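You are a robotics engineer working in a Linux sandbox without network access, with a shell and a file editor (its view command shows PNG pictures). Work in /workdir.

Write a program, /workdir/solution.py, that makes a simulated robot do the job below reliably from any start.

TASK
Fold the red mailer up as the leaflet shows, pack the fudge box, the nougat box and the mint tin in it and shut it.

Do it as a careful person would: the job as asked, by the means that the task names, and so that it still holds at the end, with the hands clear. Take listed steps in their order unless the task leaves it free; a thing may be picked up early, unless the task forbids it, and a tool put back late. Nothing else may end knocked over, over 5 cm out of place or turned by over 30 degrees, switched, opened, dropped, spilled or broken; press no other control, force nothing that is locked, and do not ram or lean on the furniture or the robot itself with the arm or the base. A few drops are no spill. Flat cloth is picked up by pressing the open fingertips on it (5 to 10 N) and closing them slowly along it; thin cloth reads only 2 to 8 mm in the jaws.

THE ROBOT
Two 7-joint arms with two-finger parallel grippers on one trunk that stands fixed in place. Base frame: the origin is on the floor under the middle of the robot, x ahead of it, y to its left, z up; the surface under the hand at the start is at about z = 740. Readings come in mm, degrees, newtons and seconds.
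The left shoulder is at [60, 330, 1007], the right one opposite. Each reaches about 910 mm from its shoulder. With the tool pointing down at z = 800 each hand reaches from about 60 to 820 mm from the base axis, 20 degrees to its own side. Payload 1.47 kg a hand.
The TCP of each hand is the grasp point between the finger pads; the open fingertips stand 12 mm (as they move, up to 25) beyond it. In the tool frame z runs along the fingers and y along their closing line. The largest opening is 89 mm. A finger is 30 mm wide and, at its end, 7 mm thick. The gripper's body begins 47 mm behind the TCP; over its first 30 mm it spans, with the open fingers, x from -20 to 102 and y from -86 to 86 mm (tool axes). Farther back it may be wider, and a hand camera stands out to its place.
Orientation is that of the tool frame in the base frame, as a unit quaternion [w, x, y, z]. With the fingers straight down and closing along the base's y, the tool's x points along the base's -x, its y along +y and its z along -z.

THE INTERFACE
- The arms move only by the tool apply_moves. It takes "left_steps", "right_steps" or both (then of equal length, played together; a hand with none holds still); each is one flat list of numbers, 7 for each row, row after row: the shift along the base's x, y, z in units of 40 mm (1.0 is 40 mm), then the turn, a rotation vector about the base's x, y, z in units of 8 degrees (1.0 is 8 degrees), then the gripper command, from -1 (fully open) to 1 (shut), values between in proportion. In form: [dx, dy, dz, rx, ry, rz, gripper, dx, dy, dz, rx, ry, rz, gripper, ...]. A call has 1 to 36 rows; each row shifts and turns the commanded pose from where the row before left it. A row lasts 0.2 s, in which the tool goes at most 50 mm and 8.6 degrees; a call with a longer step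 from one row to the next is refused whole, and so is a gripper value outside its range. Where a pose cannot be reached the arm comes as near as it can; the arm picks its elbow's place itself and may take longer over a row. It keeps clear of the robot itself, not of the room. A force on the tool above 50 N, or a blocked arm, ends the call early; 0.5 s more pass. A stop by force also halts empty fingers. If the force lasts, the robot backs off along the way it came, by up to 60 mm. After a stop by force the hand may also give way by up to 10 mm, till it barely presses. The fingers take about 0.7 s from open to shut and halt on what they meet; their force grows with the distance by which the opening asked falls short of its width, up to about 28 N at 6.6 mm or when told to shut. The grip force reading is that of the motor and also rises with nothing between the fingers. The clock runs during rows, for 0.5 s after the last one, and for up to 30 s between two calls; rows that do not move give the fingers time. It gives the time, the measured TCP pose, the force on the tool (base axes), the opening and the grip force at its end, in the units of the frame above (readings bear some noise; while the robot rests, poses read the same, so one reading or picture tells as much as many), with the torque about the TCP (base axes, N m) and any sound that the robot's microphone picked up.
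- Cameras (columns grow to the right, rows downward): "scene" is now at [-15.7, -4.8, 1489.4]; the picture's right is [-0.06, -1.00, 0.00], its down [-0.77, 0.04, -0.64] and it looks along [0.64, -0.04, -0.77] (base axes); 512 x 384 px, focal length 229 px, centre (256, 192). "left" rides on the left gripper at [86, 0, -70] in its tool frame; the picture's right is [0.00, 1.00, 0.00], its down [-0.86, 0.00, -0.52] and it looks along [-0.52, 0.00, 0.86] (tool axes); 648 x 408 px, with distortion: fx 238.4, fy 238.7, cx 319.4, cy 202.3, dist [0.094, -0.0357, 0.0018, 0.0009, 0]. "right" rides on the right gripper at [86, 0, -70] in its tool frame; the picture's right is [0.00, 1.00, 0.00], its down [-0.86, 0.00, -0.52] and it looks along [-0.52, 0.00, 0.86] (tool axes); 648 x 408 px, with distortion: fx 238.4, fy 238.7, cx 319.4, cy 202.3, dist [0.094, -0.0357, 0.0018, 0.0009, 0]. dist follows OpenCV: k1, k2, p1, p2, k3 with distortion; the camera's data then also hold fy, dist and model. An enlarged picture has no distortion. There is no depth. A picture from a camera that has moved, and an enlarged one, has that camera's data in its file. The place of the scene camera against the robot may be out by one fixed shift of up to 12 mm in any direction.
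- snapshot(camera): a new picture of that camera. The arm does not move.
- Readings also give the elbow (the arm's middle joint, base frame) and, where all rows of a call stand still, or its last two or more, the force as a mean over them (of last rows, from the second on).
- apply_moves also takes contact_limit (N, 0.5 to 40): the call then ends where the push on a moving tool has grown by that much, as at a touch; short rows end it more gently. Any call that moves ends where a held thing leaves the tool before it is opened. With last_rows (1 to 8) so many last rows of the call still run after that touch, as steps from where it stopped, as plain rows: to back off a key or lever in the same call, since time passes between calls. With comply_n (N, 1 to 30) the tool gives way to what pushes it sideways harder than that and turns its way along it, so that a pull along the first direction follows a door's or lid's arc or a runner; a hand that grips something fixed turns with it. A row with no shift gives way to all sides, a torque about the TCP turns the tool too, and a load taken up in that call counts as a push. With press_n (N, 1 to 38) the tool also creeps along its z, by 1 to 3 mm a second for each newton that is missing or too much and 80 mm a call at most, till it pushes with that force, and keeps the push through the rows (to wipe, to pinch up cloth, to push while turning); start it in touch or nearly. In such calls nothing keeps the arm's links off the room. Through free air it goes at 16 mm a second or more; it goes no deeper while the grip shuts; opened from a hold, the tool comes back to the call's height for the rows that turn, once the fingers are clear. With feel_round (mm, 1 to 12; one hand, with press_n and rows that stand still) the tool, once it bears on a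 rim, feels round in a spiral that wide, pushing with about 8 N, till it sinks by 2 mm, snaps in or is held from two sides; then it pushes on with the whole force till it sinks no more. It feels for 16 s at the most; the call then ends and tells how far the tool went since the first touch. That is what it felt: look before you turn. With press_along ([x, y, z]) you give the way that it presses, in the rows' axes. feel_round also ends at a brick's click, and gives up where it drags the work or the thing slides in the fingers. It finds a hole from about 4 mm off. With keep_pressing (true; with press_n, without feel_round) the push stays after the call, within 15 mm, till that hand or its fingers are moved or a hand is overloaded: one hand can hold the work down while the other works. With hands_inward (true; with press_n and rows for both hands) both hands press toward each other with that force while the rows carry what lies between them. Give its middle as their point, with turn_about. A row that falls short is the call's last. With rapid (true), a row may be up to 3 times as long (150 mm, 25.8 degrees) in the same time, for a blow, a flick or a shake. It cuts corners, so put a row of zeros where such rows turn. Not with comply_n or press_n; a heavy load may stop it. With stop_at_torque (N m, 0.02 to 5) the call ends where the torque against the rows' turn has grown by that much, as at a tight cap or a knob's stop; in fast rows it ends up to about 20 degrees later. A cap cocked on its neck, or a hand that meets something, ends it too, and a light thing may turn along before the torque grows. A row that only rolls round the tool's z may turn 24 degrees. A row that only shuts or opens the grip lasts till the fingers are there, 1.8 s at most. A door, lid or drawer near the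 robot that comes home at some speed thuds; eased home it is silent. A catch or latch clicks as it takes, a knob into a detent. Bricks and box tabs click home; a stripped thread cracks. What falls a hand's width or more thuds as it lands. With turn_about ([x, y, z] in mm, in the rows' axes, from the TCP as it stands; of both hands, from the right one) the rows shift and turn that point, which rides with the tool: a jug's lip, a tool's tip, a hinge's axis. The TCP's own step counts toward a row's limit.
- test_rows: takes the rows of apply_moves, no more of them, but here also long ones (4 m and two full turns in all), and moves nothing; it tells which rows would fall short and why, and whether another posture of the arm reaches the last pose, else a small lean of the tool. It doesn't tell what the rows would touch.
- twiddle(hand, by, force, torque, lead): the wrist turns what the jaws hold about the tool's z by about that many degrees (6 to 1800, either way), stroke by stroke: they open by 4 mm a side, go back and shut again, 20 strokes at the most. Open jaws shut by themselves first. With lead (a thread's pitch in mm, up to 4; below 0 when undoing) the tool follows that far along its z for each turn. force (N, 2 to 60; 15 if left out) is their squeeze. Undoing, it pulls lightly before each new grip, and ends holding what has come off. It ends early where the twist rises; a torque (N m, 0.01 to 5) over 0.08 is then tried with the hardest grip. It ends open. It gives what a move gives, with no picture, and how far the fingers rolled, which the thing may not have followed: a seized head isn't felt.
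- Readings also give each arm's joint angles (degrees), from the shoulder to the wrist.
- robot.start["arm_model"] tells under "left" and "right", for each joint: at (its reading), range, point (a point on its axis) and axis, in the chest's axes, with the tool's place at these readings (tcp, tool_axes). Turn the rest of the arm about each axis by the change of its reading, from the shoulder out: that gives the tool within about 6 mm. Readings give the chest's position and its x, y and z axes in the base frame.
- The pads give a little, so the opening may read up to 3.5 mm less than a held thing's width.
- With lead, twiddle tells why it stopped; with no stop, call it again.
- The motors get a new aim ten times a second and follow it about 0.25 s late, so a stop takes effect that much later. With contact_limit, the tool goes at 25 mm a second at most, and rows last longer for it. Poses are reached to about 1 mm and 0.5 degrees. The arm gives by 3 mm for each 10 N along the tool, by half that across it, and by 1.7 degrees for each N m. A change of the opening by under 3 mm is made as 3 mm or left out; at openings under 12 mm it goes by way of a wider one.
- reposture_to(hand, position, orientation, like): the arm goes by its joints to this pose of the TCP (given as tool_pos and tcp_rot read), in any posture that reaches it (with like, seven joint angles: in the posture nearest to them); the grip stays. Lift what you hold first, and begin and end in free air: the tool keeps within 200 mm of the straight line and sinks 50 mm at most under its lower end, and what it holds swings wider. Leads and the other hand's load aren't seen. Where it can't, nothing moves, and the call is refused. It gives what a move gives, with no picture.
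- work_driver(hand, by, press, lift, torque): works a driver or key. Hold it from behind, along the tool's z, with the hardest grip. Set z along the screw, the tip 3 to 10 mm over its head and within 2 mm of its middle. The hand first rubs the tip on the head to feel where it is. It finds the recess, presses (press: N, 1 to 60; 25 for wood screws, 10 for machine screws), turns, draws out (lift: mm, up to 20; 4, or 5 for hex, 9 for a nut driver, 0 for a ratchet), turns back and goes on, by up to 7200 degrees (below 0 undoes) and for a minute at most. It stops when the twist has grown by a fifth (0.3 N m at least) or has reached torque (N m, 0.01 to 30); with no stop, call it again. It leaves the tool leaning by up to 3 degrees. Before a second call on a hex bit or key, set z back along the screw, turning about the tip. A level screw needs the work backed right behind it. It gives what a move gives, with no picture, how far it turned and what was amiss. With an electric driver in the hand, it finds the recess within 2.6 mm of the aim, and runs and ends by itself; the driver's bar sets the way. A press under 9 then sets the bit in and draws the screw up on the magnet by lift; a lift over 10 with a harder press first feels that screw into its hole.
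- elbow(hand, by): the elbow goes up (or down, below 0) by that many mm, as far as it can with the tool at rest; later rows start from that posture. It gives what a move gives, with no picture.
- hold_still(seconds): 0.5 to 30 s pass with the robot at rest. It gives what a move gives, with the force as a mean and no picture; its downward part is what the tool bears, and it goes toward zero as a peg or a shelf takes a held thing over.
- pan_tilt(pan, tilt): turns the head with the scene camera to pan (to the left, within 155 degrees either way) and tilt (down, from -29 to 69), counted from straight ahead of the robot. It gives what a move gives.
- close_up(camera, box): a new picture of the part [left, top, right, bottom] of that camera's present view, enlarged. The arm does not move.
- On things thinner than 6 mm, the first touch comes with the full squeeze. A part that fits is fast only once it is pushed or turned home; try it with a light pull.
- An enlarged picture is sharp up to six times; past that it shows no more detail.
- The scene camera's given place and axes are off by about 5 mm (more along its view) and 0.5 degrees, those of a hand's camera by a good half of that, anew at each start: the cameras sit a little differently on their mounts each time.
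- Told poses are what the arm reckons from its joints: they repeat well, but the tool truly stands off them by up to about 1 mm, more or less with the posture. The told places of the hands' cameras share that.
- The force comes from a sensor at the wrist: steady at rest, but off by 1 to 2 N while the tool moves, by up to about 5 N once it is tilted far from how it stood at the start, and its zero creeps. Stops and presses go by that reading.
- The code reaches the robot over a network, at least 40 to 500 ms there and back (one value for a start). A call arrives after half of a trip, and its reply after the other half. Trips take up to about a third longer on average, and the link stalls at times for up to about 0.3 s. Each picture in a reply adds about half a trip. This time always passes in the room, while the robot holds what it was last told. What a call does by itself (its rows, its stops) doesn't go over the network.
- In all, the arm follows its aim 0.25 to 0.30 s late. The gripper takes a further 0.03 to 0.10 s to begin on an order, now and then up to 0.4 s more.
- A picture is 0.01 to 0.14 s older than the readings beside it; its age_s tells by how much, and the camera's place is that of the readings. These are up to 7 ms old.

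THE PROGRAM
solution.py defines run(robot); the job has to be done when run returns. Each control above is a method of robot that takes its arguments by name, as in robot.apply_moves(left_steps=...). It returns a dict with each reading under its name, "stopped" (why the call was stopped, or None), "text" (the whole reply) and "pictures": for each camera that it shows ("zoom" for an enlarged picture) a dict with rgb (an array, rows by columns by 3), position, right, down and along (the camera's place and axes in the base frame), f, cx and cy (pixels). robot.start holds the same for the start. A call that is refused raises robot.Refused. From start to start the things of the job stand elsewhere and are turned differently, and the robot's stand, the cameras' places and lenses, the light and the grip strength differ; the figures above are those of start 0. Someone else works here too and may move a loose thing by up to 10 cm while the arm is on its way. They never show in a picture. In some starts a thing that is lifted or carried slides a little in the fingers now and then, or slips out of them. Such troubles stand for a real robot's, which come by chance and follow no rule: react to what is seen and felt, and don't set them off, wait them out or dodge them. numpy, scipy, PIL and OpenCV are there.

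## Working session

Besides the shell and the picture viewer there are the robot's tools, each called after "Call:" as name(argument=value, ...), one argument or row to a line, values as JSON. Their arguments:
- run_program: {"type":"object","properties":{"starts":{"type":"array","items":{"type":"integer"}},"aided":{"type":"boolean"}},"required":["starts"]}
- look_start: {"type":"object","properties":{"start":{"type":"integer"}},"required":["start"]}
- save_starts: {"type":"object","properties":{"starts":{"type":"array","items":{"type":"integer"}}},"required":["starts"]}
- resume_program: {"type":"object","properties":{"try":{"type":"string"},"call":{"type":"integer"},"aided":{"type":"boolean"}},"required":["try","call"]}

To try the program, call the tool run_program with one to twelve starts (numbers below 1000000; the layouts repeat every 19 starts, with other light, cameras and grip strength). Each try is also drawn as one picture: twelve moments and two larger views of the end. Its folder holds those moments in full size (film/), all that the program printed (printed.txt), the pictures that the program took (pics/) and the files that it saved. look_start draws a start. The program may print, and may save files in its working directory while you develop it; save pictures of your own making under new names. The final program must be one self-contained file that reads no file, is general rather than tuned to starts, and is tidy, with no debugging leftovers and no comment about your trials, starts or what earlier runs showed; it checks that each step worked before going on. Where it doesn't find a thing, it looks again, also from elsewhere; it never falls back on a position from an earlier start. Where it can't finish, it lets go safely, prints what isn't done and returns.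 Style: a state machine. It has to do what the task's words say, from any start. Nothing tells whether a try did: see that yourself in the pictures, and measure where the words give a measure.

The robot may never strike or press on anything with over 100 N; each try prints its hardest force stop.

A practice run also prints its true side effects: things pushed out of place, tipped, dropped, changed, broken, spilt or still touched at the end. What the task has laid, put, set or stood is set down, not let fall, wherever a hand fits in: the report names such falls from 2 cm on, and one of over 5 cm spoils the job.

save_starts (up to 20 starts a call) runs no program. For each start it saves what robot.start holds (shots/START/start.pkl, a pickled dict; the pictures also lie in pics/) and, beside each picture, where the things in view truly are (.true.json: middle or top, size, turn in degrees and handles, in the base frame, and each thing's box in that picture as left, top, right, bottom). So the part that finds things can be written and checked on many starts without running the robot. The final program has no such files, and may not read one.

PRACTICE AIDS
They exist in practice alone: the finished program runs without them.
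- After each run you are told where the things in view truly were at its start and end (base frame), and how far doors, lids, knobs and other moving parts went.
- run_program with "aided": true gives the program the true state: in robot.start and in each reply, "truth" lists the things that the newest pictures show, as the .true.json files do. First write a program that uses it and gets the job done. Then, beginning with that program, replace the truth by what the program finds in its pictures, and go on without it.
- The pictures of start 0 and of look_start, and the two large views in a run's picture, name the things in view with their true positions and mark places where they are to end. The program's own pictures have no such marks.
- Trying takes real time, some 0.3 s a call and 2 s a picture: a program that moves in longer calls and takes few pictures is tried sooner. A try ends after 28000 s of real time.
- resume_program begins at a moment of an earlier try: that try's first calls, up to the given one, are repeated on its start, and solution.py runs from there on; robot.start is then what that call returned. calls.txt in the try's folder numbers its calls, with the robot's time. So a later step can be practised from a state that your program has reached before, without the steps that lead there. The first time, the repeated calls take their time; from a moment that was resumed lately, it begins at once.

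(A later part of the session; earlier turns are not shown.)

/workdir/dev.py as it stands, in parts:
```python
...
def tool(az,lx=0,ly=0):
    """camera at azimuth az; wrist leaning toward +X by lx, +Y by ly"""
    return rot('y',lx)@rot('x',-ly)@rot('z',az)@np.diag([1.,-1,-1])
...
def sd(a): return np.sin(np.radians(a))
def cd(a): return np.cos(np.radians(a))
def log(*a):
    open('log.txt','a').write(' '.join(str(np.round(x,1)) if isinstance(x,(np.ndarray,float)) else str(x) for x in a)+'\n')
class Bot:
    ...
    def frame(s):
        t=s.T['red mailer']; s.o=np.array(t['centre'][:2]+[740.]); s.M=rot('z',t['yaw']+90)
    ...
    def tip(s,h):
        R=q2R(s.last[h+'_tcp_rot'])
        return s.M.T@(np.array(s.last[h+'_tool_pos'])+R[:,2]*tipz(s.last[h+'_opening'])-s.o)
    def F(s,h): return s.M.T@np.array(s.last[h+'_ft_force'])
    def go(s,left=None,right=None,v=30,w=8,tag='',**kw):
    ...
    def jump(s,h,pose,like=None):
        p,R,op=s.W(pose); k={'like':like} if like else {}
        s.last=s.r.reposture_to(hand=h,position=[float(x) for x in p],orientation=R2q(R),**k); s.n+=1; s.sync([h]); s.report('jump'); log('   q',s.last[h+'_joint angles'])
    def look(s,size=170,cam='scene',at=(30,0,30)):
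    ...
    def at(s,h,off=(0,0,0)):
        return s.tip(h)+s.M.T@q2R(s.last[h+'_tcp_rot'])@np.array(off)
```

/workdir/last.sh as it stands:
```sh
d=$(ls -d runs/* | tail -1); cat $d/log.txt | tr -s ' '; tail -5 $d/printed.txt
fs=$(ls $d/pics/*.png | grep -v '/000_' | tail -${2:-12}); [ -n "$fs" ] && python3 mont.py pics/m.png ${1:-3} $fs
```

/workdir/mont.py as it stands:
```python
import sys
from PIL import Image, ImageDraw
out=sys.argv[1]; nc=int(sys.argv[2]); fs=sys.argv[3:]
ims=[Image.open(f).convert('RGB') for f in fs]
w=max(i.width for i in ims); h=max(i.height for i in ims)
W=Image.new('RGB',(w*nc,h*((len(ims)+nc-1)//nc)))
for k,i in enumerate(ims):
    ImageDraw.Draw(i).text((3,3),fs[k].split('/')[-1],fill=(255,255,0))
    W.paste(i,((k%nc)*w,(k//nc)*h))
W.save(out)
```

Call:
run_program(
  starts=[7],
  aided=true,
)

```text
start 7: the program ran to its end; ended at 68 s after 51 calls; force stops 0; side effects: gift box is still touched; picture: runs/008_start7/film.png
truly, at the start (base frame, mm): red mailer middle [529.0, 65.0, 741.0], turned -79.0 degrees; fudge box middle [484.0, -205.0, 750.0], turned -111.0 degrees; red mailer inside top [533.0, 66.0, 743.0], turned -79.0 degrees; nougat box middle [534.0, 370.0, 749.0], turned 127.0 degrees; mint tin middle [576.0, -227.0, 749.0], turned -102.0 degrees; red mailer left inner wall middle [495.0, 244.0, 741.0], turned to -0.0 degrees (shut 90.0, open 0.0); red mailer left back ear middle [582.0, 182.0, 741.0], turned to 0.0 degrees (shut 90.0, open 0.0); red mailer left wall top middle [501.0, 213.0, 741.0], turned to -0.0 degrees (shut 90.0, open 0.0); red mailer left lid wing middle [657.0, 189.0, 741.0], turned to 0.0 degrees (shut 90.0, open 0.0); red mailer left outer wall middle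 [507.0, 181.0, 741.0], turned to -0.0 degrees (shut 90.0, open 0.0); red mailer left front ear middle [436.0, 155.0, 741.0], turned to -0.0 degrees (shut 90.0, open 0.0); red mailer back wall middle [603.0, 80.0, 741.0], turned to -0.0 degrees (shut 90.0, open 0.0); red mailer lid middle [675.0, 93.0, 741.0], turned to -0.0 degrees (shut 90.0, open 0.0); red mailer right front ear middle [476.0, -52.0, 741.0], turned to -0.0 degrees (shut 90.0, open 0.0); red mailer tuck flap middle [744.0, 106.0, 741.0], turned to -0.0 degrees (shut 90.0, open 0.0); red mailer front wall middle [455.0, 51.0, 741.0], turned to 0.0 degrees (shut 90.0, open 0.0)
truly, at the end (base frame, mm): red mailer middle [529.0, 65.0, 741.0], turned -79.0 degrees; fudge box middle [481.0, -188.0, 750.0], turned -111.0 degrees; red mailer inside top [533.0, 66.0, 743.0], turned -79.0 degrees; nougat box middle [534.0, 370.0, 749.0], turned 127.0 degrees; mint tin middle [576.0, -227.0, 749.0], turned -102.0 degrees; red mailer front wall middle [455.0, 51.0, 742.0], turned to -0.0 degrees (shut 90.0, open 0.0); red mailer left outer wall middle [507.0, 181.0, 742.0], turned to 0.0 degrees (shut 90.0, open 0.0); red mailer back wall middle [603.0, 79.0, 741.0], turned to 0.0 degrees (shut 90.0, open 0.0); red mailer left back ear middle [582.0, 182.0, 742.0], turned to 0.0 degrees (shut 90.0, open 0.0); red mailer right front ear middle [476.0, -52.0, 742.0], turned to 0.0 degrees (shut 90.0, open 0.0); red mailer left wall top middle [501.0, 213.0, 742.0], turned to -0.0 degrees (shut 90.0, open 0.0); red mailer left front ear middle [437.0, 155.0, 742.0], turned to 0.0 degrees (shut 90.0, open 0.0); red mailer right outer wall middle [551.0, -50.0, 742.0], turned to 0.0 degrees (shut 90.0, open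 0.0); red mailer left inner wall middle [495.0, 243.0, 742.0], turned to -0.0 degrees (shut 90.0, open 0.0); red mailer right wall top middle [557.0, -82.0, 742.0], turned to -0.0 degrees (shut 90.0, open 0.0); red mailer left lid wing middle [657.0, 189.0, 742.0], turned to 0.0 degrees (shut 90.0, open 0.0)
truly, parts that move: red mailer left inner wall turns from 90 (shut) to 0 (open) degrees: -0 at the start, -0 to -0 on the way, -0 at the end; red mailer left back ear turns from 90 (shut) to 0 (open) degrees: 0 at the start, 0 to 0 on the way, 0 at the end; red mailer left wall top turns from 90 (shut) to 0 (open) degrees: -0 at the start, -0 to -0 on the way, -0 at the end; red mailer left lid wing turns from 90 (shut) to 0 (open) degrees: 0 at the start, 0 to 0 on the way, 0 at the end; red mailer left outer wall turns from 90 (shut) to 0 (open) degrees: -0 at the start, -0 to -0 on the way, 0 at the end; red mailer left front ear turns from 90 (shut) to 0 (open) degrees: -0 at the start, -0 to -0 on the way, 0 at the end; red mailer back wall turns from 90 (shut) to 0 (open) degrees: -0 at the start, -0 to -0 on the way, 0 at the end; red mailer lid turns from 90 (shut) to 0 (open) degrees: -0 at the start, -0 to -0 on the way, -0 at the end
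```

```bash
cd /workdir; bash last.sh 2 4
```

```text
#1 jump L [ 23.1 44. 160.5] [-1.1 -1. 0.2] 88.7 R [-181.9 -138.6 317.2] [ 0.3 -0.2 -0.1] 88.7
 q [29.7, 18.5, -17.4, 104.9, 32.5, 66.7, 10.9]
#2 jump L [ 23. 44. 160.8] [-0.8 -1.1 0.8] 88.7 R [ -89.8 -170.1 162. ] [ 0.4 -0.1 -0.1] 88.7
 q [29.4, 2.4, -2.4, 123.3, 0.1, 54.3, 105.7]
0 0 0.5 [-0.6 -0.4 2.4]
-10 0 0.9 [-0.5 -0.6 2.7]
-20 0 1.8 [0.9 0.2 2.3]
-30 0 2.6 [-0.9 -1.1 2.9]
-38 0 3.2 [-0.4 -1.6 2.9]
0 -10 2.9 [-0.9 -0.4 3.4]
0 -20 5.7 [ 0.6 -0. 2.5]
0 -35 8.9 [-0.3 -0.5 3. ]
0 -50 15.8 [ 0.3 -0.2 2.5]
#39 L [10. 39.7 25. ] [-0.5 -1.1 1.1] 0.0 R [-92.6 -38.6 23.3] [-0.1 -0.4 0. ] 40.0
#40 touch L [10. 39.6 25.2] [-0.4 -1.4 1. ] 0.0 R [-92.1 -39.5 5. ] [-0.1 -0.4 0.5] 40.0 stopped in row 12 (right hand): the force on the tool changed by as much as was asked; the commanded pose now lies on the row's line, as far along as the tool got
z 1.5
#41 press L [11. 39.6 7.4] [-4. 0.9 10.1] 0.0 R [-92.4 -39.5 5.1] [-0.1 -0.3 0.2] 40.0
#42 x-106 L [11.1 39.6 7.4] [-4.5 1.1 11.1] 0.0 R [-86.7 -39.8 5. ] [ 0.1 0.1 -0.1] 40.0
#43 x-104 L [11.1 39.6 7.4] [-3.9 0.9 10.3] 0.0 R [-84.7 -40.2 5.2] [-0.1 -0.3 0.3] 40.0
#44 x-102 L [11.1 39.6 7.4] [-3.9 0.9 10. ] 0.0 R [-82.4 -39.7 6.7] [-1. -0.7 2.9] 40.0
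#45 a2 L [11.1 39.6 7.4] [-3.9 0.9 10.1] 0.0 R [-82.4 -39.7 6.8] [-0.4 -1.1 2.3] 40.0
#46 a5 L [11.1 39.6 7.4] [-3.9 1. 10. ] 0.0 R [-82. -39.7 9.3] [ 0.1 -0.2 0.1] 40.0
#47 a10 L [11.2 39.5 7.4] [-3.6 0.8 9.9] 0.0 R [-81.4 -39.7 13.3] [ 0.1 -0.4 0. ] 40.0
#48 truth [529.0, 65.0, 741.0] -79.0 0 {}
#49 a20 L [11.2 39.5 7.4] [-3.7 0.6 10. ] 0.0 R [-77.2 -39.8 20.9] [ 0. -0.4 0.1] 40.0
#50 a40 L [11.2 39.5 7.4] [-3.6 0.7 9.9] 0.0 R [-66.9 -40.2 34.3] [-0.1 -0.3 0. ] 40.0
#51 truth [529.0, 65.0, 741.0] -79.0 0 {}
```

```bash
cd /workdir; cat > e1.py <<'E'
def run(robot):
    b=Bot(robot); b.frame()
    RL=tool(0,15,25); RR=tool(-90,0,-0)
    b.jump('left',((20,40,150),RL,0))
    b.jump('right',((-115,-40,150),RR,0))
    b.report=lambda t:0
    for name,RR,op,off in (('pad4',tool(-90,-4,0),60,(0,30,0)),('side+2',tool(-180,2,0),0,(-15,0,0)),('corner',tool(-135,5,0),0,(-15,-4,0))):
        log(name)
        b.go(left=((10,50,25),RL,0),right=((-108,-45,20),RR,op,off))
        b.go(right=((-108,-45,-5),RR,op,off),contact_limit=2,v=2,tag='touch')
        z=b.at('right',off)[2]; log('z',z)
        b.go(left=((10,50,3),RL,0),tag='press',v=3)
        for x in np.arange(-105.5,-99,1):
            b.go(right=((x,-45,z-.7),RR,op,off)); log(x,b.at('right',off),b.F('right'))
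            if b.F('right')[0]<-5: break
        for dz in (0,1,2,3,5,10):
            b.go(right=((x+dz*dz/110,-45,z+dz),RR,op,off),v=1); log('up',dz,b.at('right',off),b.F('right'))
        b.look(cam='left')
        b.go(right=((-120,-45,20),RR,op,off))
E
cat dev.py e1.py > solution.py
```

```text
(no output)
```

Call:
run_program(
  starts=[7],
  aided=true,
)

```text
start 7: the program ran to its end; ended at 71 s after 56 calls; force stops 0; side effects: gift box is still touched; picture: runs/009_start7/film.png
truly, at the start (base frame, mm): red mailer middle [529.0, 65.0, 741.0], turned -79.0 degrees; fudge box middle [484.0, -205.0, 750.0], turned -111.0 degrees; red mailer inside top [533.0, 66.0, 743.0], turned -79.0 degrees; nougat box middle [534.0, 370.0, 749.0], turned 127.0 degrees; mint tin middle [576.0, -227.0, 749.0], turned -102.0 degrees; red mailer left inner wall middle [495.0, 244.0, 741.0], turned to -0.0 degrees (shut 90.0, open 0.0); red mailer left back ear middle [582.0, 182.0, 741.0], turned to 0.0 degrees (shut 90.0, open 0.0); red mailer left wall top middle [501.0, 213.0, 741.0], turned to -0.0 degrees (shut 90.0, open 0.0); red mailer left lid wing middle [657.0, 189.0, 741.0], turned to 0.0 degrees (shut 90.0, open 0.0); red mailer left outer wall middle [507.0, 181.0, 741.0], turned to -0.0 degrees (shut 90.0, open 0.0); red mailer left front ear middle [436.0, 155.0, 741.0], turned to -0.0 degrees (shut 90.0, open 0.0); red mailer back wall middle [603.0, 80.0, 741.0], turned to -0.0 degrees (shut 90.0, open 0.0); red mailer lid middle [675.0, 93.0, 741.0], turned to -0.0 degrees (shut 90.0, open 0.0); red mailer right front ear middle [476.0, -52.0, 741.0], turned to -0.0 degrees (shut 90.0, open 0.0); red mailer tuck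 flap middle [744.0, 106.0, 741.0], turned to -0.0 degrees (shut 90.0, open 0.0); red mailer front wall middle [455.0, 51.0, 741.0], turned to 0.0 degrees (shut 90.0, open 0.0)
truly, at the end (base frame, mm): red mailer middle [535.0, 65.0, 741.0], turned -78.0 degrees; fudge box middle [484.0, -205.0, 750.0], turned -111.0 degrees; red mailer inside top [539.0, 66.0, 743.0], turned -78.0 degrees; nougat box middle [534.0, 370.0, 749.0], turned 127.0 degrees; mint tin middle [576.0, -227.0, 749.0], turned -102.0 degrees; red mailer left outer wall middle [509.0, 180.0, 742.0], turned to 0.0 degrees (shut 90.0, open 0.0); red mailer left back ear middle [584.0, 184.0, 742.0], turned to 0.0 degrees (shut 90.0, open 0.0); red mailer front wall middle [461.0, 49.0, 742.0], turned to 0.6 degrees (shut 90.0, open 0.0); red mailer back wall middle [609.0, 82.0, 741.0], turned to 0.0 degrees (shut 90.0, open 0.0); red mailer left wall top middle [502.0, 212.0, 742.0], turned to -0.0 degrees (shut 90.0, open 0.0); red mailer right front ear middle [485.0, -53.0, 742.0], turned to 0.0 degrees (shut 90.0, open 0.0); red mailer left front ear middle [440.0, 152.0, 742.0], turned to 0.0 degrees (shut 90.0, open 0.0); red mailer left inner wall middle [496.0, 242.0, 742.0], turned to -0.0 degrees (shut 90.0, open 0.0); red mailer lid middle [681.0, 98.0, 741.0], turned to 0.0 degrees (shut 90.0, open 0.0); red mailer right outer wall middle [560.0, -49.0, 741.0], turned to -0.0 degrees (shut 90.0, open 0.0); red mailer right wall top middle [567.0, -81.0, 741.0], turned to 0.0 degrees (shut 90.0, open 0.0)
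truly, parts that move: red mailer left inner wall turns from 90 (shut) to 0 (open) degrees: -0 at the start, -0 to -0 on the way, -0 at the end; red mailer left back ear turns from 90 (shut) to 0 (open) degrees: 0 at the start, 0 to 0 on the way, 0 at the end; red mailer left wall top turns from 90 (shut) to 0 (open) degrees: -0 at the start, -0 to -0 on the way, -0 at the end; red mailer left lid wing turns from 90 (shut) to 0 (open) degrees: 0 at the start, 0 to 0 on the way, 0 at the end; red mailer left outer wall turns from 90 (shut) to 0 (open) degrees: -0 at the start, -0 to -0 on the way, 0 at the end; red mailer left front ear turns from 90 (shut) to 0 (open) degrees: -0 at the start, -0 to -0 on the way, 0 at the end; red mailer back wall turns from 90 (shut) to 0 (open) degrees: -0 at the start, -0 to -0 on the way, 0 at the end; red mailer lid turns from 90 (shut) to 0 (open) degrees: -0 at the start, -0 to -0 on the way, 0 at the end
```

```bash
cd /workdir; bash last.sh 2 4
```

```text
#1 jump L [ 23.4 45.6 160.1] [-0.6 -1.2 0.4] 88.7 R [-181.9 -138.6 317.2] [ 0.4 -0.1 0. ] 88.7
 q [28.4, 17.3, -17.7, 107.8, 37.8, 65.1, 6.5]
#2 jump L [ 22.7 45.2 160.4] [-1.1 -0.9 0.7] 88.7 R [-114.9 -40.2 162.3] [ 0.1 -0.2 0. ] 88.7
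 q [45.7, 7.7, -3.2, 116.6, 0.4, 55.7, 121.4]
pad4
z 0.8
-105.5 [-106.4 -44.4 0.8] [-0.5 -0.4 2.5]
-104.5 [-106. -44.4 0.7] [-1.4 -0.5 3. ]
-103.5 [-104.3 -44.5 1. ] [-1.3 0.3 2.6]
-102.5 [-103.8 -44.7 0.8] [-1.9 -0.3 3. ]
-101.5 [-102.9 -44.6 0.9] [-2.8 -0.6 3.4]
-100.5 [-102.5 -44.6 0.8] [-3.2 -0.6 3.9]
-99.5 [-101.5 -44.6 0.9] [-3.5 -0.7 4. ]
up 0 [-101.3 -44.6 0.9] [-3. -0.4 2.4]
up 1 [-101.1 -45. 1.1] [-1.8 -0.8 -0.5]
up 2 [-100. -45.3 2.8] [-1.8 -0.8 -0.8]
up 3 [-99.1 -45.1 4.5] [ 0.2 -0.1 -0.1]
up 5 [-99.3 -44.7 6.2] [ 0.1 -0.1 0. ]
up 10 [-99.2 -45.5 10.4] [ 0.1 -0.1 -0.1]
#19 truth [532.0, 66.0, 741.0] -78.0 0 {'fw': 0.6}
side+2
z 0.0
-105.5 [-1.063e+02 -4.510e+01 1.000e-01] [-0.7 -0.2 2.6]
-104.5 [-104.8 -45.1 0.2] [-1.6 0. 3. ]
-103.5 [-104.4 -45.1 0.2] [-2.1 -0.4 3.3]
-102.5 [-1.026e+02 -4.500e+01 1.000e-01] [-1.9 -0.2 3.3]
-101.5 [-102.1 -45. -0. ] [-1.8 -0.3 3.3]
-100.5 [-100.3 -45. 0.2] [-1.7 -0.6 3.1]
-99.5 [-100.3 -44.9 0.2] [-3. -0.7 3.8]
up 0 [-100. -44.9 0.3] [-1.9 -0.4 1.1]
up 1 [-99.7 -44.9 1.3] [-0.2 0. -0.1]
up 2 [-99.7 -45.1 2.5] [ 0. 0. -0.1]
up 3 [-99.8 -45.1 2.3] [ 0.1 -0. 0.1]
up 5 [-99.6 -45.1 5.2] [ 0.1 -0. -0.1]
up 10 [-98.8 -45.5 9.7] [-0. -0.1 -0.2]
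#37 truth [533.0, 65.0, 741.0] -78.0 0 {'fw': 0.8}
corner
z 0.0
-105.5 [-105.3 -44.8 0.2] [-1. -0.6 2.5]
-104.5 [-104.7 -44.7 0.2] [-1.3 -0.2 2.7]
-103.5 [-1.04e+02 -4.47e+01 1.00e-01] [-1.6 -0.5 2.8]
-102.5 [-1.026e+02 -4.500e+01 -1.000e-01] [-1.5 -0.1 2.9]
-101.5 [-1.019e+02 -4.490e+01 1.000e-01] [-1.7 0. 3.2]
-100.5 [-1.009e+02 -4.490e+01 1.000e-01] [-1.2 0.4 2.9]
-99.5 [-1.001e+02 -4.510e+01 1.000e-01] [-3. 0.1 3.8]
up 0 [-99.7 -45.4 0.3] [-1.2 0. 0.7]
up 1 [-99.4 -45.2 1.4] [0.1 0.1 0. ]
up 2 [-100.1 -45.4 2.5] [ 0.1 0.1 -0.2]
up 3 [-99.1 -45.5 3.7] [ 0.2 0.2 -0.1]
up 5 [-99.9 -45. 4.8] [ 0.3 0.3 -0.1]
up 10 [-99.3 -45. 9.6] [0.2 0.1 0. ]
#55 truth [535.0, 65.0, 741.0] -78.0 0 {'fw': 0.6}
```

```bash
cd /workdir; sed -i "s/^def log(\*a):/np.set_printoptions(suppress=True)\ndef log(*a):/" dev.py; cat > e1.py <<'E'
def run(robot):
    b=Bot(robot); b.frame()
    RL=tool(0,25,10); RR=tool(-90,0,-0)
    b.jump('left',((20,0,150),RL,0))
    b.jump('right',((-115,-40,150),RR,0))
    b.report=lambda t:0
    Y=-27
    for name,RR,op,off in (('pad4',tool(-90,-4,0),50,(0,25,0)),):
        b.go(left=((10,Y,25),RL,0),right=((-108,Y,20),RR,op,off))
        b.go(right=((-108,Y,-5),RR,op,off),contact_limit=2,v=2,tag='touch')
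        z=b.at('right',off)[2]; log('z',z)
        b.go(left=((10,Y,1),RL,0),tag='press',v=3); log(b.tip('left'),b.F('left'))
        for x in (-103,-101,-100):
            b.go(right=((x,Y,z-.3),RR,op,off)); log(x,b.at('right',off),b.F('right'))
        for a in (2,4,7,10,20,30):
            b.go(right=((-46.5-53.5*cd(a),Y,z+53*sd(a)-a/8),RR,op,off),v=1.5); log('up',a,b.at('right',off),b.F('right'))
        b.look(cam='left')
        for a,x,z in ((45,-80,28),(60,-68,35),(90,-48,40),(115,-30,40)):
            b.go(right=((x,Y,z),RR,op,off),v=3); log('up',a,b.at('right',off),b.F('right'))
            b.look(cam='left')
            if a>50:
                b.go(right=((x-25,Y,z),RR,op,off),v=3); log('back',a,b.at('right',off),b.F('right'))
                b.look(cam='left')
E
cat dev.py e1.py > solution.py
```

```text
(no output)
```

Call:
run_program(
  starts=[7],
  aided=true,
)

```text
start 7: the program ran to its end; ended at 45 s after 29 calls; force stops 0; side effects: gift box is still touched; picture: runs/010_start7/film.png
truly, at the start (base frame, mm): red mailer middle [529.0, 65.0, 741.0], turned -79.0 degrees; fudge box middle [484.0, -205.0, 750.0], turned -111.0 degrees; red mailer inside top [533.0, 66.0, 743.0], turned -79.0 degrees; nougat box middle [534.0, 370.0, 749.0], turned 127.0 degrees; mint tin middle [576.0, -227.0, 749.0], turned -102.0 degrees; red mailer left inner wall middle [495.0, 244.0, 741.0], turned to -0.0 degrees (shut 90.0, open 0.0); red mailer left back ear middle [582.0, 182.0, 741.0], turned to 0.0 degrees (shut 90.0, open 0.0); red mailer left wall top middle [501.0, 213.0, 741.0], turned to -0.0 degrees (shut 90.0, open 0.0); red mailer left lid wing middle [657.0, 189.0, 741.0], turned to 0.0 degrees (shut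 90.0, open 0.0); red mailer left outer wall middle [507.0, 181.0, 741.0], turned to -0.0 degrees (shut 90.0, open 0.0); red mailer left front ear middle [436.0, 155.0, 741.0], turned to -0.0 degrees (shut 90.0, open 0.0); red mailer back wall middle [603.0, 80.0, 741.0], turned to -0.0 degrees (shut 90.0, open 0.0); red mailer lid middle [675.0, 93.0, 741.0], turned to -0.0 degrees (shut 90.0, open 0.0); red mailer right front ear middle [476.0, -52.0, 741.0], turned to -0.0 degrees (shut 90.0, open 0.0); red mailer tuck flap middle [744.0, 106.0, 741.0], turned to -0.0 degrees (shut 90.0, open 0.0); red mailer front wall middle [455.0, 51.0, 741.0], turned to 0.0 degrees (shut 90.0, open 0.0)
truly, at the end (base frame, mm): red mailer middle [535.0, 67.0, 741.0], turned -79.0 degrees; fudge box middle [484.0, -205.0, 750.0], turned -111.0 degrees; red mailer inside top [539.0, 68.0, 743.0], turned -79.0 degrees; mint tin middle [576.0, -227.0, 749.0], turned -102.0 degrees; red mailer back wall middle [609.0, 81.0, 742.0], turned to 0.0 degrees (shut 90.0, open 0.0); red mailer front wall middle [461.0, 53.0, 742.0], turned to 0.8 degrees (shut 90.0, open 0.0); red mailer right outer wall middle [557.0, -48.0, 742.0], turned to 0.0 degrees (shut 90.0, open 0.0); red mailer right back ear middle [627.0, -22.0, 742.0], turned to 0.0 degrees (shut 90.0, open 0.0); red mailer right front ear middle [482.0, -50.0, 742.0], turned to 0.0 degrees (shut 90.0, open 0.0); red mailer lid middle [682.0, 95.0, 742.0], turned to -0.0 degrees (shut 90.0, open 0.0); red mailer right wall top middle [563.0, -80.0, 742.0], turned to -0.0 degrees (shut 90.0, open 0.0); red mailer left back ear middle [588.0, 184.0, 742.0], turned to 0.0 degrees (shut 90.0, open 0.0); red mailer left outer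 wall middle [513.0, 183.0, 742.0], turned to 0.0 degrees (shut 90.0, open 0.0); red mailer left front ear middle [442.0, 156.0, 742.0], turned to 0.0 degrees (shut 90.0, open 0.0); red mailer right lid wing middle [700.0, -1.0, 742.0], turned to 0.0 degrees (shut 90.0, open 0.0); red mailer right inner wall middle [569.0, -111.0, 742.0], turned to -0.0 degrees (shut 90.0, open 0.0)
truly, parts that move: red mailer left inner wall turns from 90 (shut) to 0 (open) degrees: -0 at the start, -0 to -0 on the way, -0 at the end; red mailer left back ear turns from 90 (shut) to 0 (open) degrees: 0 at the start, 0 to 0 on the way, 0 at the end; red mailer left wall top turns from 90 (shut) to 0 (open) degrees: -0 at the start, -0 to -0 on the way, -0 at the end; red mailer left lid wing turns from 90 (shut) to 0 (open) degrees: 0 at the start, 0 to 0 on the way, 0 at the end; red mailer left outer wall turns from 90 (shut) to 0 (open) degrees: -0 at the start, -0 to -0 on the way, 0 at the end; red mailer left front ear turns from 90 (shut) to 0 (open) degrees: -0 at the start, -0 to -0 on the way, 0 at the end; red mailer back wall turns from 90 (shut) to 0 (open) degrees: -0 at the start, -0 to -0 on the way, 0 at the end; red mailer lid turns from 90 (shut) to 0 (open) degrees: -0 at the start, -0 to -0 on the way, -0 at the end
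```

```bash
cd /workdir; bash last.sh 2 4
```

```text
#1 jump L [ 25.1 2.1 160.9] [-0.4 -1.5 1. ] 88.7 R [-182. -138.6 317.3] [ 0.2 -0.1 0. ] 88.7
 q [38.0, 36.1, -27.7, 79.7, 34.5, 88.8, 18.3]
#2 jump L [ 25.1 2.2 160.8] [-0.2 -1. 0.9] 88.7 R [-115.2 -39.9 162.3] [ 0.2 -0. 0.1] 88.7
 q [52.0, 7.8, -9.7, 116.6, 1.5, 55.7, 120.5]
z 0.9
[ 11.2 -27.7 9.7] [-3.8 2.5 14.7]
-103 [-104. -26.7 0.9] [-0.5 -0.1 1.8]
-101 [-102.3 -26.8 0.8] [-2.3 -0.3 0.3]
-100 [-101.5 -26.8 0.8] [-3.2 -0.5 0.9]
up 2 [-101.6 -27. 1.6] [-2.5 -0.3 -0.5]
up 4 [-101.5 -26.6 3.2] [-2.4 -0.4 -0.9]
up 7 [-101.3 -26.8 5.3] [-2.5 -0.2 -1.3]
up 10 [-99.3 -26.9 8.6] [ 0.2 -0.1 0.4]
up 20 [-97.3 -27. 16.8] [-0.1 -0.4 -0.1]
up 30 [-93.8 -26.9 23.8] [-0. -0.1 0. ]
#15 truth [532.0, 65.0, 741.0] -79.0 0 {'fw': 0.8}
up 45 [-80.9 -26.9 28.3] [-0. -0.2 -0.1]
#17 truth [532.0, 65.0, 741.0] -79.0 0 {'fw': 0.8}
up 60 [-69.7 -27.3 34.5] [-2.5 -0.3 -2. ]
#19 truth [532.0, 65.0, 741.0] -79.0 0 {'fw': 0.8}
back 60 [-93.2 -26.5 35.5] [ 0. -0.3 0. ]
#21 truth [532.0, 65.0, 741.0] -79.0 0 {'fw': 0.8}
up 90 [-51.6 -27.2 37.9] [-12.3 -3.6 0.8]
#23 truth [534.0, 66.0, 741.0] -79.0 0 {'fw': 0.8}
back 90 [-72.4 -27.1 40.4] [ 0.4 -0.6 -0.2]
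#25 truth [534.0, 66.0, 741.0] -79.0 0 {'fw': 0.8}
up 115 [-40.5 -22.2 37.4] [-27. -2.3 6. ]
#27 truth [537.0, 71.0, 741.0] -79.0 0 {'fw': 0.8}
back 115 [-56. -27.2 39.2] [-3.1 -0.2 -0.1]
#29 truth [535.0, 67.0, 741.0] -79.0 0 {'fw': 0.8}
```

```bash
cd /workdir; cat > e1.py <<'E'
def run(robot):
    b=Bot(robot); b.frame()
    RL=tool(180,35,0); RR=tool(-90,0,-0); oL=(-15,0,0)
    b.jump('left',((20,0,150),RL,89))
    b.jump('right',((-115,-40,150),RR,0))
    b.report=lambda t:0
    Y=-27
    for name,RR,op,off in (('pad4',tool(-90,-4,0),50,(0,25,0)),):
        b.go(left=((40,Y+20,15),RL,70,oL),right=((-108,Y,20),RR,op,off))
        b.go(right=((-108,Y,-5),RR,op,off),contact_limit=2,v=2,tag='touch')
        z=b.at('right',off)[2]; log('z',z)
        b.go(left=((40-4,Y+20,-5),RL,70,oL),tag='press',v=3); log(b.at('left',oL),b.F('left'))
        for x in (-101,-97):
            b.go(right=((x,Y,z-.3),RR,op,off)); log(x,b.at('right',off),b.F('right'))
        for a in (2,4,7,10,20,30):
            b.go(right=((-46.5-50.5*cd(a),Y,z+53*sd(a)-a/8),RR,op,off),v=1.5); log('up',a,b.at('right',off),b.F('right'))
        b.look(cam='left')
        RR=tool(-90,-30,0)
        b.go(right=((-85,Y,24),RR,op,off),v=3)
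        b.go(right=((-130,Y,24),RR,op,off),v=3)
        b.look(cam='left')
        b.go(right=((-130,Y,10),RR,0,(0,-4,0)),v=3)
        b.go(right=((-100,Y,10),RR,0,(0,-4,0)),v=3)
        for a,x,z in ((45,-80,28),(60,-68,35),(90,-48,40),(115,-30,38),(130,-20,30)):
            b.go(right=((x,Y,z),RR,0,(0,-4,0)),v=3); log('up',a,b.at('right',(0,-4,0)),b.F('right'))
            b.look(cam='left')
            if a>50:
                b.go(right=((-46.5-42*cd(a-60),Y,42*sd(a-60)+10),RR,0,(0,-4,0)),v=3); log('back',a,b.F('right'))
                b.look(cam='left')
E
cat dev.py e1.py > solution.py
```

```text
(no output)
```

Call:
run_program(
  starts=[7],
  aided=true,
)

```text
start 7: the program ran to its end; ended at 64 s after 37 calls; force stops 0; side effects: gift box is still touched; picture: runs/011_start7/film.png
truly, at the start (base frame, mm): red mailer middle [529.0, 65.0, 741.0], turned -79.0 degrees; fudge box middle [484.0, -205.0, 750.0], turned -111.0 degrees; red mailer inside top [533.0, 66.0, 743.0], turned -79.0 degrees; nougat box middle [534.0, 370.0, 749.0], turned 127.0 degrees; mint tin middle [576.0, -227.0, 749.0], turned -102.0 degrees; red mailer left inner wall middle [495.0, 244.0, 741.0], turned to -0.0 degrees (shut 90.0, open 0.0); red mailer left back ear middle [582.0, 182.0, 741.0], turned to 0.0 degrees (shut 90.0, open 0.0); red mailer left wall top middle [501.0, 213.0, 741.0], turned to -0.0 degrees (shut 90.0, open 0.0); red mailer left lid wing middle [657.0, 189.0, 741.0], turned to 0.0 degrees (shut 90.0, open 0.0); red mailer left outer wall middle [507.0, 181.0, 741.0], turned to -0.0 degrees (shut 90.0, open 0.0); red mailer left front ear middle [436.0, 155.0, 741.0], turned to -0.0 degrees (shut 90.0, open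 0.0); red mailer back wall middle [603.0, 80.0, 741.0], turned to -0.0 degrees (shut 90.0, open 0.0); red mailer lid middle [675.0, 93.0, 741.0], turned to -0.0 degrees (shut 90.0, open 0.0); red mailer right front ear middle [476.0, -52.0, 741.0], turned to -0.0 degrees (shut 90.0, open 0.0); red mailer tuck flap middle [744.0, 106.0, 741.0], turned to -0.0 degrees (shut 90.0, open 0.0); red mailer front wall middle [455.0, 51.0, 741.0], turned to 0.0 degrees (shut 90.0, open 0.0)
truly, at the end (base frame, mm): red mailer middle [535.0, 66.0, 741.0], turned -78.0 degrees; red mailer inside top [539.0, 67.0, 743.0], turned -78.0 degrees; nougat box middle [534.0, 370.0, 749.0], turned 127.0 degrees; red mailer back wall middle [609.0, 82.0, 741.0], turned to -0.0 degrees (shut 90.0, open 0.0); red mailer front wall middle [461.0, 51.0, 742.0], turned to 0.0 degrees (shut 90.0, open 0.0); red mailer right front ear middle [484.0, -51.0, 742.0], turned to 0.0 degrees (shut 90.0, open 0.0); red mailer right back ear middle [629.0, -21.0, 742.0], turned to 0.0 degrees (shut 90.0, open 0.0); red mailer right outer wall middle [559.0, -49.0, 742.0], turned to 0.6 degrees (shut 90.0, open 0.0); red mailer lid middle [681.0, 97.0, 742.0], turned to 0.3 degrees (shut 90.0, open 0.0); red mailer left back ear middle [586.0, 184.0, 742.0], turned to 0.1 degrees (shut 90.0, open 0.0); red mailer left outer wall middle [511.0, 181.0, 742.0], turned to 0.4 degrees (shut 90.0, open 0.0); red mailer right wall top middle [566.0, -80.0, 742.0], turned to -0.0 degrees (shut 90.0, open 0.0); red mailer left front ear middle [441.0, 154.0, 742.0], turned to 0.0 degrees (shut 90.0, open 0.0); red mailer right lid wing middle [701.0, 1.0, 742.0], turned to 0.0 degrees (shut 90.0, open 0.0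); red mailer left lid wing middle [661.0, 193.0, 742.0], turned to 0.0 degrees (shut 90.0, open 0.0); red mailer left wall top middle [504.0, 213.0, 742.0], turned to -0.0 degrees (shut 90.0, open 0.0)
truly, parts that move: red mailer left inner wall turns from 90 (shut) to 0 (open) degrees: -0 at the start, -0 to -0 on the way, -0 at the end; red mailer left back ear turns from 90 (shut) to 0 (open) degrees: 0 at the start, 0 to 0.1 on the way, 0.1 at the end; red mailer left wall top turns from 90 (shut) to 0 (open) degrees: -0 at the start, -0 to -0 on the way, -0 at the end; red mailer left lid wing turns from 90 (shut) to 0 (open) degrees: 0 at the start, 0 to 0 on the way, 0 at the end; red mailer left outer wall turns from 90 (shut) to 0 (open) degrees: -0 at the start, -0 to 0.8 on the way, 0.4 at the end; red mailer left front ear turns from 90 (shut) to 0 (open) degrees: -0 at the start, -0 to -0 on the way, 0 at the end; red mailer back wall turns from 90 (shut) to 0 (open) degrees: -0 at the start, -0 to 4.6 on the way, -0 at the end; red mailer lid turns from 90 (shut) to 0 (open) degrees: -0 at the start, -0 to 0.3 on the way, 0.3 at the end
```

```bash
cd /workdir; bash last.sh 2 4
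```

```text
#1 jump L [ 19.5 0.1 149.3] [-0.4 -1.7 0.8] 88.7 R [-182.1 -139. 317.2] [ 0.1 -0.2 0. ] 88.7
 q [173.3, -63.0, -120.4, 54.9, -23.7, 106.4, -128.0]
#2 jump L [ 19.9 -0.2 150.4] [-0. -1.6 0.5] 88.7 R [-115. -39.7 162. ] [ 0.1 -0.1 0. ] 88.7
 q [53.1, 8.0, -10.9, 116.4, 1.8, 55.8, 120.2]
z 0.9
[38.1 -7.8 3. ] [-1.2 0.3 14.2]
-101 [-104.1 -27.4 0.9] [-5.2 -1.3 3. ]
-97 [-101.8 -27.1 1. ] [-7.3 -1.8 3.4]
up 2 [-101.9 -27. 1. ] [-6.2 -1.2 0.1]
up 4 [-101.5 -27. 2. ] [-5.8 -1.1 -0.3]
up 7 [-101.3 -27.3 3.8] [-6.3 -1.1 -0.8]
up 10 [-101. -27.4 6.4] [-6.4 -1. -0.8]
up 20 [-99.7 -27.5 13.5] [-7.5 -1.2 -0.5]
up 30 [-97.5 -27.6 20.8] [-9.9 -1.8 -0.2]
#14 truth [533.0, 66.0, 745.0] -79.0 5 {'fw': 7.8, 'bw': 4.6, 'row': 0.8, 'low': 0.8}
#17 truth [536.0, 67.0, 741.0] -78.0 0 {'row': 0.6}
up 45 [-79.4 -28.6 27.5] [-0.2 -1. 0.3]
#21 truth [535.0, 67.0, 741.0] -78.0 0 {'row': 0.6}
up 60 [-67.9 -28.1 34.8] [-0.3 -1. 0.3]
#23 truth [535.0, 67.0, 741.0] -78.0 0 {'row': 0.6}
back 60 [-0.2 -0.9 0.6]
#25 truth [535.0, 67.0, 741.0] -78.0 0 {'row': 0.6}
up 90 [-48. -27.9 40.1] [-0.1 -1. 0.2]
#27 truth [535.0, 67.0, 741.0] -78.0 0 {'row': 0.6}
back 90 [-0.2 -0.8 0.3]
#29 truth [535.0, 67.0, 741.0] -78.0 0 {'row': 0.6}
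up 115 [-29.6 -26.7 38.1] [-0.5 -0.5 0.3]
#31 truth [535.0, 67.0, 741.0] -78.0 0 {'row': 0.6}
back 115 [-0.4 -0.8 0.1]
#33 truth [535.0, 66.0, 741.0] -78.0 0 {'row': 0.6}
up 130 [-18.1 -28.2 30.7] [-0.2 -0.9 0.4]
#35 truth [535.0, 66.0, 741.0] -78.0 0 {'row': 0.6}
back 130 [-0.1 -0.8 0.4]
#37 truth [535.0, 66.0, 741.0] -78.0 0 {'row': 0.6}
```

```bash
cd /workdir; cat > e1.py <<'E'
def run(robot):
    b=Bot(robot); b.frame()
    RL=tool(0,20,15); RR=tool(-90,0,-0); oL=(15,0,0)
    b.jump('left',((20,0,150),RL,89))
    b.jump('right',((-115,-40,150),RR,0))
    b.report=lambda t:0
    Y=-30
    RR,op,off=tool(-90,-4,0),50,(0,25,0)
    RL=tool(0,25,0)
    b.go(left=((10,25,15),RL,70,oL),right=((-108,Y,20),RR,op,off))
    b.go(right=((-108,Y,-5),RR,op,off),contact_limit=2,v=2,tag='touch')
    z=b.at('right',off)[2]; log('z',z)
    b.go(left=((10-4,25,-7),RL,70,oL),tag='press',v=3); log(b.at('left',oL),b.F('left'))
    b.go(right=((-98,Y,z-.3),RR,op,off)); log(b.at('right',off),b.F('right'))
    for a in (7,14,21,30):
        RR=tool(-90,-4-a*.8,0)
        b.go(right=((-46.5-51.5*cd(a),Y,z+53*sd(a)),RR,op,off),v=1.5); log('up',a,b.at('right',off),b.F('right'))
    b.look(cam='left')
    RR=tool(-90,-35,0)
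    off=(0,10,0); op=20
    def P(a,r=42): return ((-46.5-r*cd(a)-1.3*sd(a),Y,1.3+r*sd(a)-1.3*cd(a)),RR,op,off)
    b.go(right=P(25),v=3)
    for a in (30,10,60,45,30,15,90,75,60,45,30,120,105,90,75,60,45):
        b.go(right=P(a),v=3); p=b.at('right',off); F=b.F('right'); log('a',a,p,F,'tq',np.round(((p[0]+46.5)*F[2]-(p[2]-1.3)*F[0]))); 
        b.look(cam='left')
E
cat dev.py e1.py > solution.py
```

```text
(no output)
```

Call:
run_program(
  starts=[7],
  aided=true,
)

```text
start 7: the program ran to its end; ended at 60 s after 46 calls; force stops 0; side effects: gift box is still touched; picture: runs/012_start7/film.png
truly, at the start (base frame, mm): red mailer middle [529.0, 65.0, 741.0], turned -79.0 degrees; fudge box middle [484.0, -205.0, 750.0], turned -111.0 degrees; red mailer inside top [533.0, 66.0, 743.0], turned -79.0 degrees; nougat box middle [534.0, 370.0, 749.0], turned 127.0 degrees; mint tin middle [576.0, -227.0, 749.0], turned -102.0 degrees; red mailer left inner wall middle [495.0, 244.0, 741.0], turned to -0.0 degrees (shut 90.0, open 0.0); red mailer left back ear middle [582.0, 182.0, 741.0], turned to 0.0 degrees (shut 90.0, open 0.0); red mailer left wall top middle [501.0, 213.0, 741.0], turned to -0.0 degrees (shut 90.0, open 0.0); red mailer left lid wing middle [657.0, 189.0, 741.0], turned to 0.0 degrees (shut 90.0, open 0.0); red mailer left outer wall middle [507.0, 181.0, 741.0], turned to -0.0 degrees (shut 90.0, open 0.0); red mailer left front ear middle [436.0, 155.0, 741.0], turned to -0.0 degrees (shut 90.0, open 0.0); red mailer back wall middle [603.0, 80.0, 741.0], turned to -0.0 degrees (shut 90.0, open 0.0); red mailer lid middle [675.0, 93.0, 741.0], turned to -0.0 degrees (shut 90.0, open 0.0); red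 mailer right front ear middle [476.0, -52.0, 741.0], turned to -0.0 degrees (shut 90.0, open 0.0); red mailer tuck flap middle [744.0, 106.0, 741.0], turned to -0.0 degrees (shut 90.0, open 0.0); red mailer front wall middle [455.0, 51.0, 741.0], turned to 0.0 degrees (shut 90.0, open 0.0)
truly, at the end (base frame, mm): red mailer middle [532.0, 65.0, 741.0], turned -78.0 degrees; fudge box middle [484.0, -205.0, 750.0], turned -111.0 degrees; red mailer inside top [536.0, 66.0, 743.0], turned -78.0 degrees; nougat box middle [534.0, 370.0, 749.0], turned 127.0 degrees; red mailer front wall middle [458.0, 50.0, 741.0], turned to 0.0 degrees (shut 90.0, open 0.0); red mailer back wall middle [606.0, 81.0, 741.0], turned to 0.0 degrees (shut 90.0, open 0.0); red mailer right front ear middle [481.0, -52.0, 742.0], turned to 0.0 degrees (shut 90.0, open 0.0); red mailer left outer wall middle [508.0, 181.0, 742.0], turned to 0.0 degrees (shut 90.0, open 0.0); red mailer left back ear middle [583.0, 183.0, 742.0], turned to 0.0 degrees (shut 90.0, open 0.0); red mailer left front ear middle [438.0, 153.0, 742.0], turned to 0.0 degrees (shut 90.0, open 0.0); red mailer left wall top middle [502.0, 212.0, 742.0], turned to -0.0 degrees (shut 90.0, open 0.0); red mailer right outer wall middle [556.0, -50.0, 742.0], turned to 0.0 degrees (shut 90.0, open 0.0); red mailer right back ear middle [625.0, -22.0, 742.0], turned to 0.0 degrees (shut 90.0, open 0.0); red mailer lid middle [678.0, 96.0, 741.0], turned to -0.0 degrees (shut 90.0, open 0.0); red mailer left inner wall middle [495.0, 243.0, 742.0], turned to -0.0 degrees (shut 90.0, open 0.0); red mailer right wall top middle [562.0, -81.0, 742.0], turned to 0.0 degrees (shut 90.0, open 0.0)
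truly, parts that move: red mailer left inner wall turns from 90 (shut) to 0 (open) degrees: -0 at the start, -0 to -0 on the way, -0 at the end; red mailer left back ear turns from 90 (shut) to 0 (open) degrees: 0 at the start, 0 to 0 on the way, 0 at the end; red mailer left wall top turns from 90 (shut) to 0 (open) degrees: -0 at the start, -0 to -0 on the way, -0 at the end; red mailer left lid wing turns from 90 (shut) to 0 (open) degrees: 0 at the start, 0 to 0 on the way, 0 at the end; red mailer left outer wall turns from 90 (shut) to 0 (open) degrees: -0 at the start, -0 to -0 on the way, 0 at the end; red mailer left front ear turns from 90 (shut) to 0 (open) degrees: -0 at the start, -0 to -0 on the way, 0 at the end; red mailer back wall turns from 90 (shut) to 0 (open) degrees: -0 at the start, -0 to -0 on the way, 0 at the end; red mailer lid turns from 90 (shut) to 0 (open) degrees: -0 at the start, -0 to -0 on the way, -0 at the end
```

```bash
cd /workdir; bash last.sh 2 4
```

```text
#1 jump L [ 19.5 0.1 149.4] [-0.8 -1.3 0.5] 88.7 R [-182. -138.6 317.3] [ 0.3 -0.2 0. ] 88.7
 q [29.4, 27.3, -13.3, 92.8, 29.9, 73.8, 18.9]
#2 jump L [ 19.9 -0. 149.8] [-0.7 -1.1 0.9] 88.7 R [-115.1 -39.9 162. ] [ 0.1 -0.2 0. ] 88.7
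 q [46.0, 7.8, -3.4, 116.6, 0.3, 55.7, 121.5]
z 1.0
[ 8.4 23.7 3. ] [-4.5 1.7 18.9]
[-101.5 -30.1 0.9] [-6. -0.9 2.3]
up 7 [-100.6 -30.4 5.8] [-3.8 -0.5 -1.2]
up 14 [-96.7 -30. 14.4] [ 0.1 -0.4 0.5]
up 21 [-95.4 -30.2 20. ] [-0.1 -0.8 0.6]
up 30 [-91.8 -29.8 27.5] [-0.3 -0.8 0.3]
#11 truth [532.0, 66.0, 741.0] -78.0 0 {}
a 30 [-84.3 -29.7 20.9] [-0.2 -1.1 0.4] tq -11.0
#14 truth [532.0, 66.0, 741.0] -78.0 0 {}
a 10 [-88.5 -29.4 6.8] [-0.2 -0.8 0.8] tq -33.0
#16 truth [532.0, 66.0, 741.0] -78.0 0 {}
a 60 [-69.1 -29.6 37.1] [-0.3 -0.9 0.3] tq 3.0
#18 truth [532.0, 66.0, 741.0] -78.0 0 {}
a 45 [-77.9 -29.6 30.7] [-0.2 -1. 0.4] tq -7.0
#20 truth [532.0, 66.0, 741.0] -78.0 0 {}
a 30 [-84.6 -29.6 21.6] [-0.1 -1. 0.4] tq -13.0
#22 truth [532.0, 66.0, 741.0] -78.0 0 {}
a 15 [-88. -29.5 11.7] [-0. -1.1 0.5] tq -21.0
#24 truth [532.0, 66.0, 741.0] -78.0 0 {}
a 90 [-47.7 -30.1 43.2] [-0.1 -1.1 0.3] tq 4.0
#26 truth [532.0, 66.0, 741.0] -78.0 0 {}
a 75 [-58.9 -29.9 41.9] [-0.2 -0.8 0.4] tq 1.0
#28 truth [532.0, 66.0, 741.0] -78.0 0 {}
a 60 [-69.2 -30.3 38.1] [-0.2 -1. 0.5] tq -4.0
#30 truth [532.0, 66.0, 741.0] -78.0 0 {}
a 45 [-77.9 -29.8 30.7] [-0.1 -1.1 0.6] tq -16.0
#32 truth [532.0, 66.0, 741.0] -78.0 0 {}
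a 30 [-84.1 -30. 21.8] [-0.2 -1.1 0.4] tq -11.0
#34 truth [532.0, 66.0, 741.0] -78.0 0 {}
a 120 [-27.6 -31. 39.8] [-0.3 -1. 0.3] tq 17.0
#36 truth [532.0, 65.0, 741.0] -78.0 0 {}
a 105 [-37.9 -31.3 43.8] [-0.1 -1.2 0.4] tq 9.0
#38 truth [532.0, 65.0, 741.0] -78.0 0 {}
a 90 [-48.3 -30.8 45. ] [ 0. -1. 0.3] tq -1.0
#40 truth [532.0, 65.0, 741.0] -78.0 0 {}
a 75 [-59.4 -31. 43.6] [-0.2 -1.1 0.5] tq 2.0
#42 truth [532.0, 65.0, 741.0] -78.0 0 {}
a 60 [-69.4 -31. 38.7] [-0.2 -1. 0.5] tq -4.0
#44 truth [532.0, 65.0, 741.0] -78.0 0 {}
a 45 [-78.3 -31.5 32.2] [-0.2 -1.4 0.3] tq -4.0
#46 truth [532.0, 65.0, 741.0] -78.0 0 {}
```

```bash
cd /workdir; cat > e1.py <<'E'
def run(robot):
    b=Bot(robot); b.frame()
    RL=tool(0,20,15); RR=tool(-90,0,-0); oL=(15,0,0)
    b.jump('left',((20,0,150),RL,89))
    b.jump('right',((-115,-40,150),RR,0))
    b.report=lambda t:0
    Y=-30
    RR,op,off=tool(-90,-4,0),50,(0,25,0)
    RL=tool(0,5,0)
    b.go(left=((140,-10,15),RL,70,oL),right=((-108,Y,20),RR,op,off))
    b.go(right=((-108,Y,-5),RR,op,off),contact_limit=2,v=2,tag='touch')
    z=b.at('right',off)[2]; log('z',z)
    b.go(left=((140,-10,-4),RL,70,oL),tag='press',v=3); log(b.at('left',oL),b.F('left'))
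    b.go(right=((-100,Y,z-.3),RR,op,off)); log(b.at('right',off),b.F('right'))
    b.go(right=[((-100,Y,z+4),tool(-90,-6,0),op,off),((-99,Y,z+9),tool(-90,-45,0),op,off)],v=1.5,w=4); log(b.at('right',off),b.F('right'))
    RR=tool(-90,-45,0)
    b.go(right=((-90,Y,7),RR,op,off),v=2); log(b.at('right',off),b.F('right'))
    b.look(cam='right')
    RL=tool(0,25,0)
    b.go(left=[((140,-10,20),tool(0,5,0),70,oL),((10,25,25),RL,70,oL)])
    b.go(left=((10-4,25,-7),RL,70,oL),tag='press',v=3); log(b.at('left',oL),b.F('left'))
    b.look(cam='left')
    off=(0,10,0); op=20
    def P(a,r=42): return ((-46.5-r*cd(a)-1.3*sd(a),Y,1.3+r*sd(a)-1.3*cd(a)),RR,op,off)
    for a in (10,20,30,10,60,45,30,15,90,75,60,45,30,120,105,90,75,60,45):
        b.go(right=P(a),v=3); p=b.at('right',off); F=b.F('right'); log('a',a,p,F,'tq',np.round(((p[0]+46.5)*F[2]-(p[2]-1.3)*F[0]))); 
        b.look(cam='left')
E
cat dev.py e1.py > solution.py
```

```text
(no output)
```

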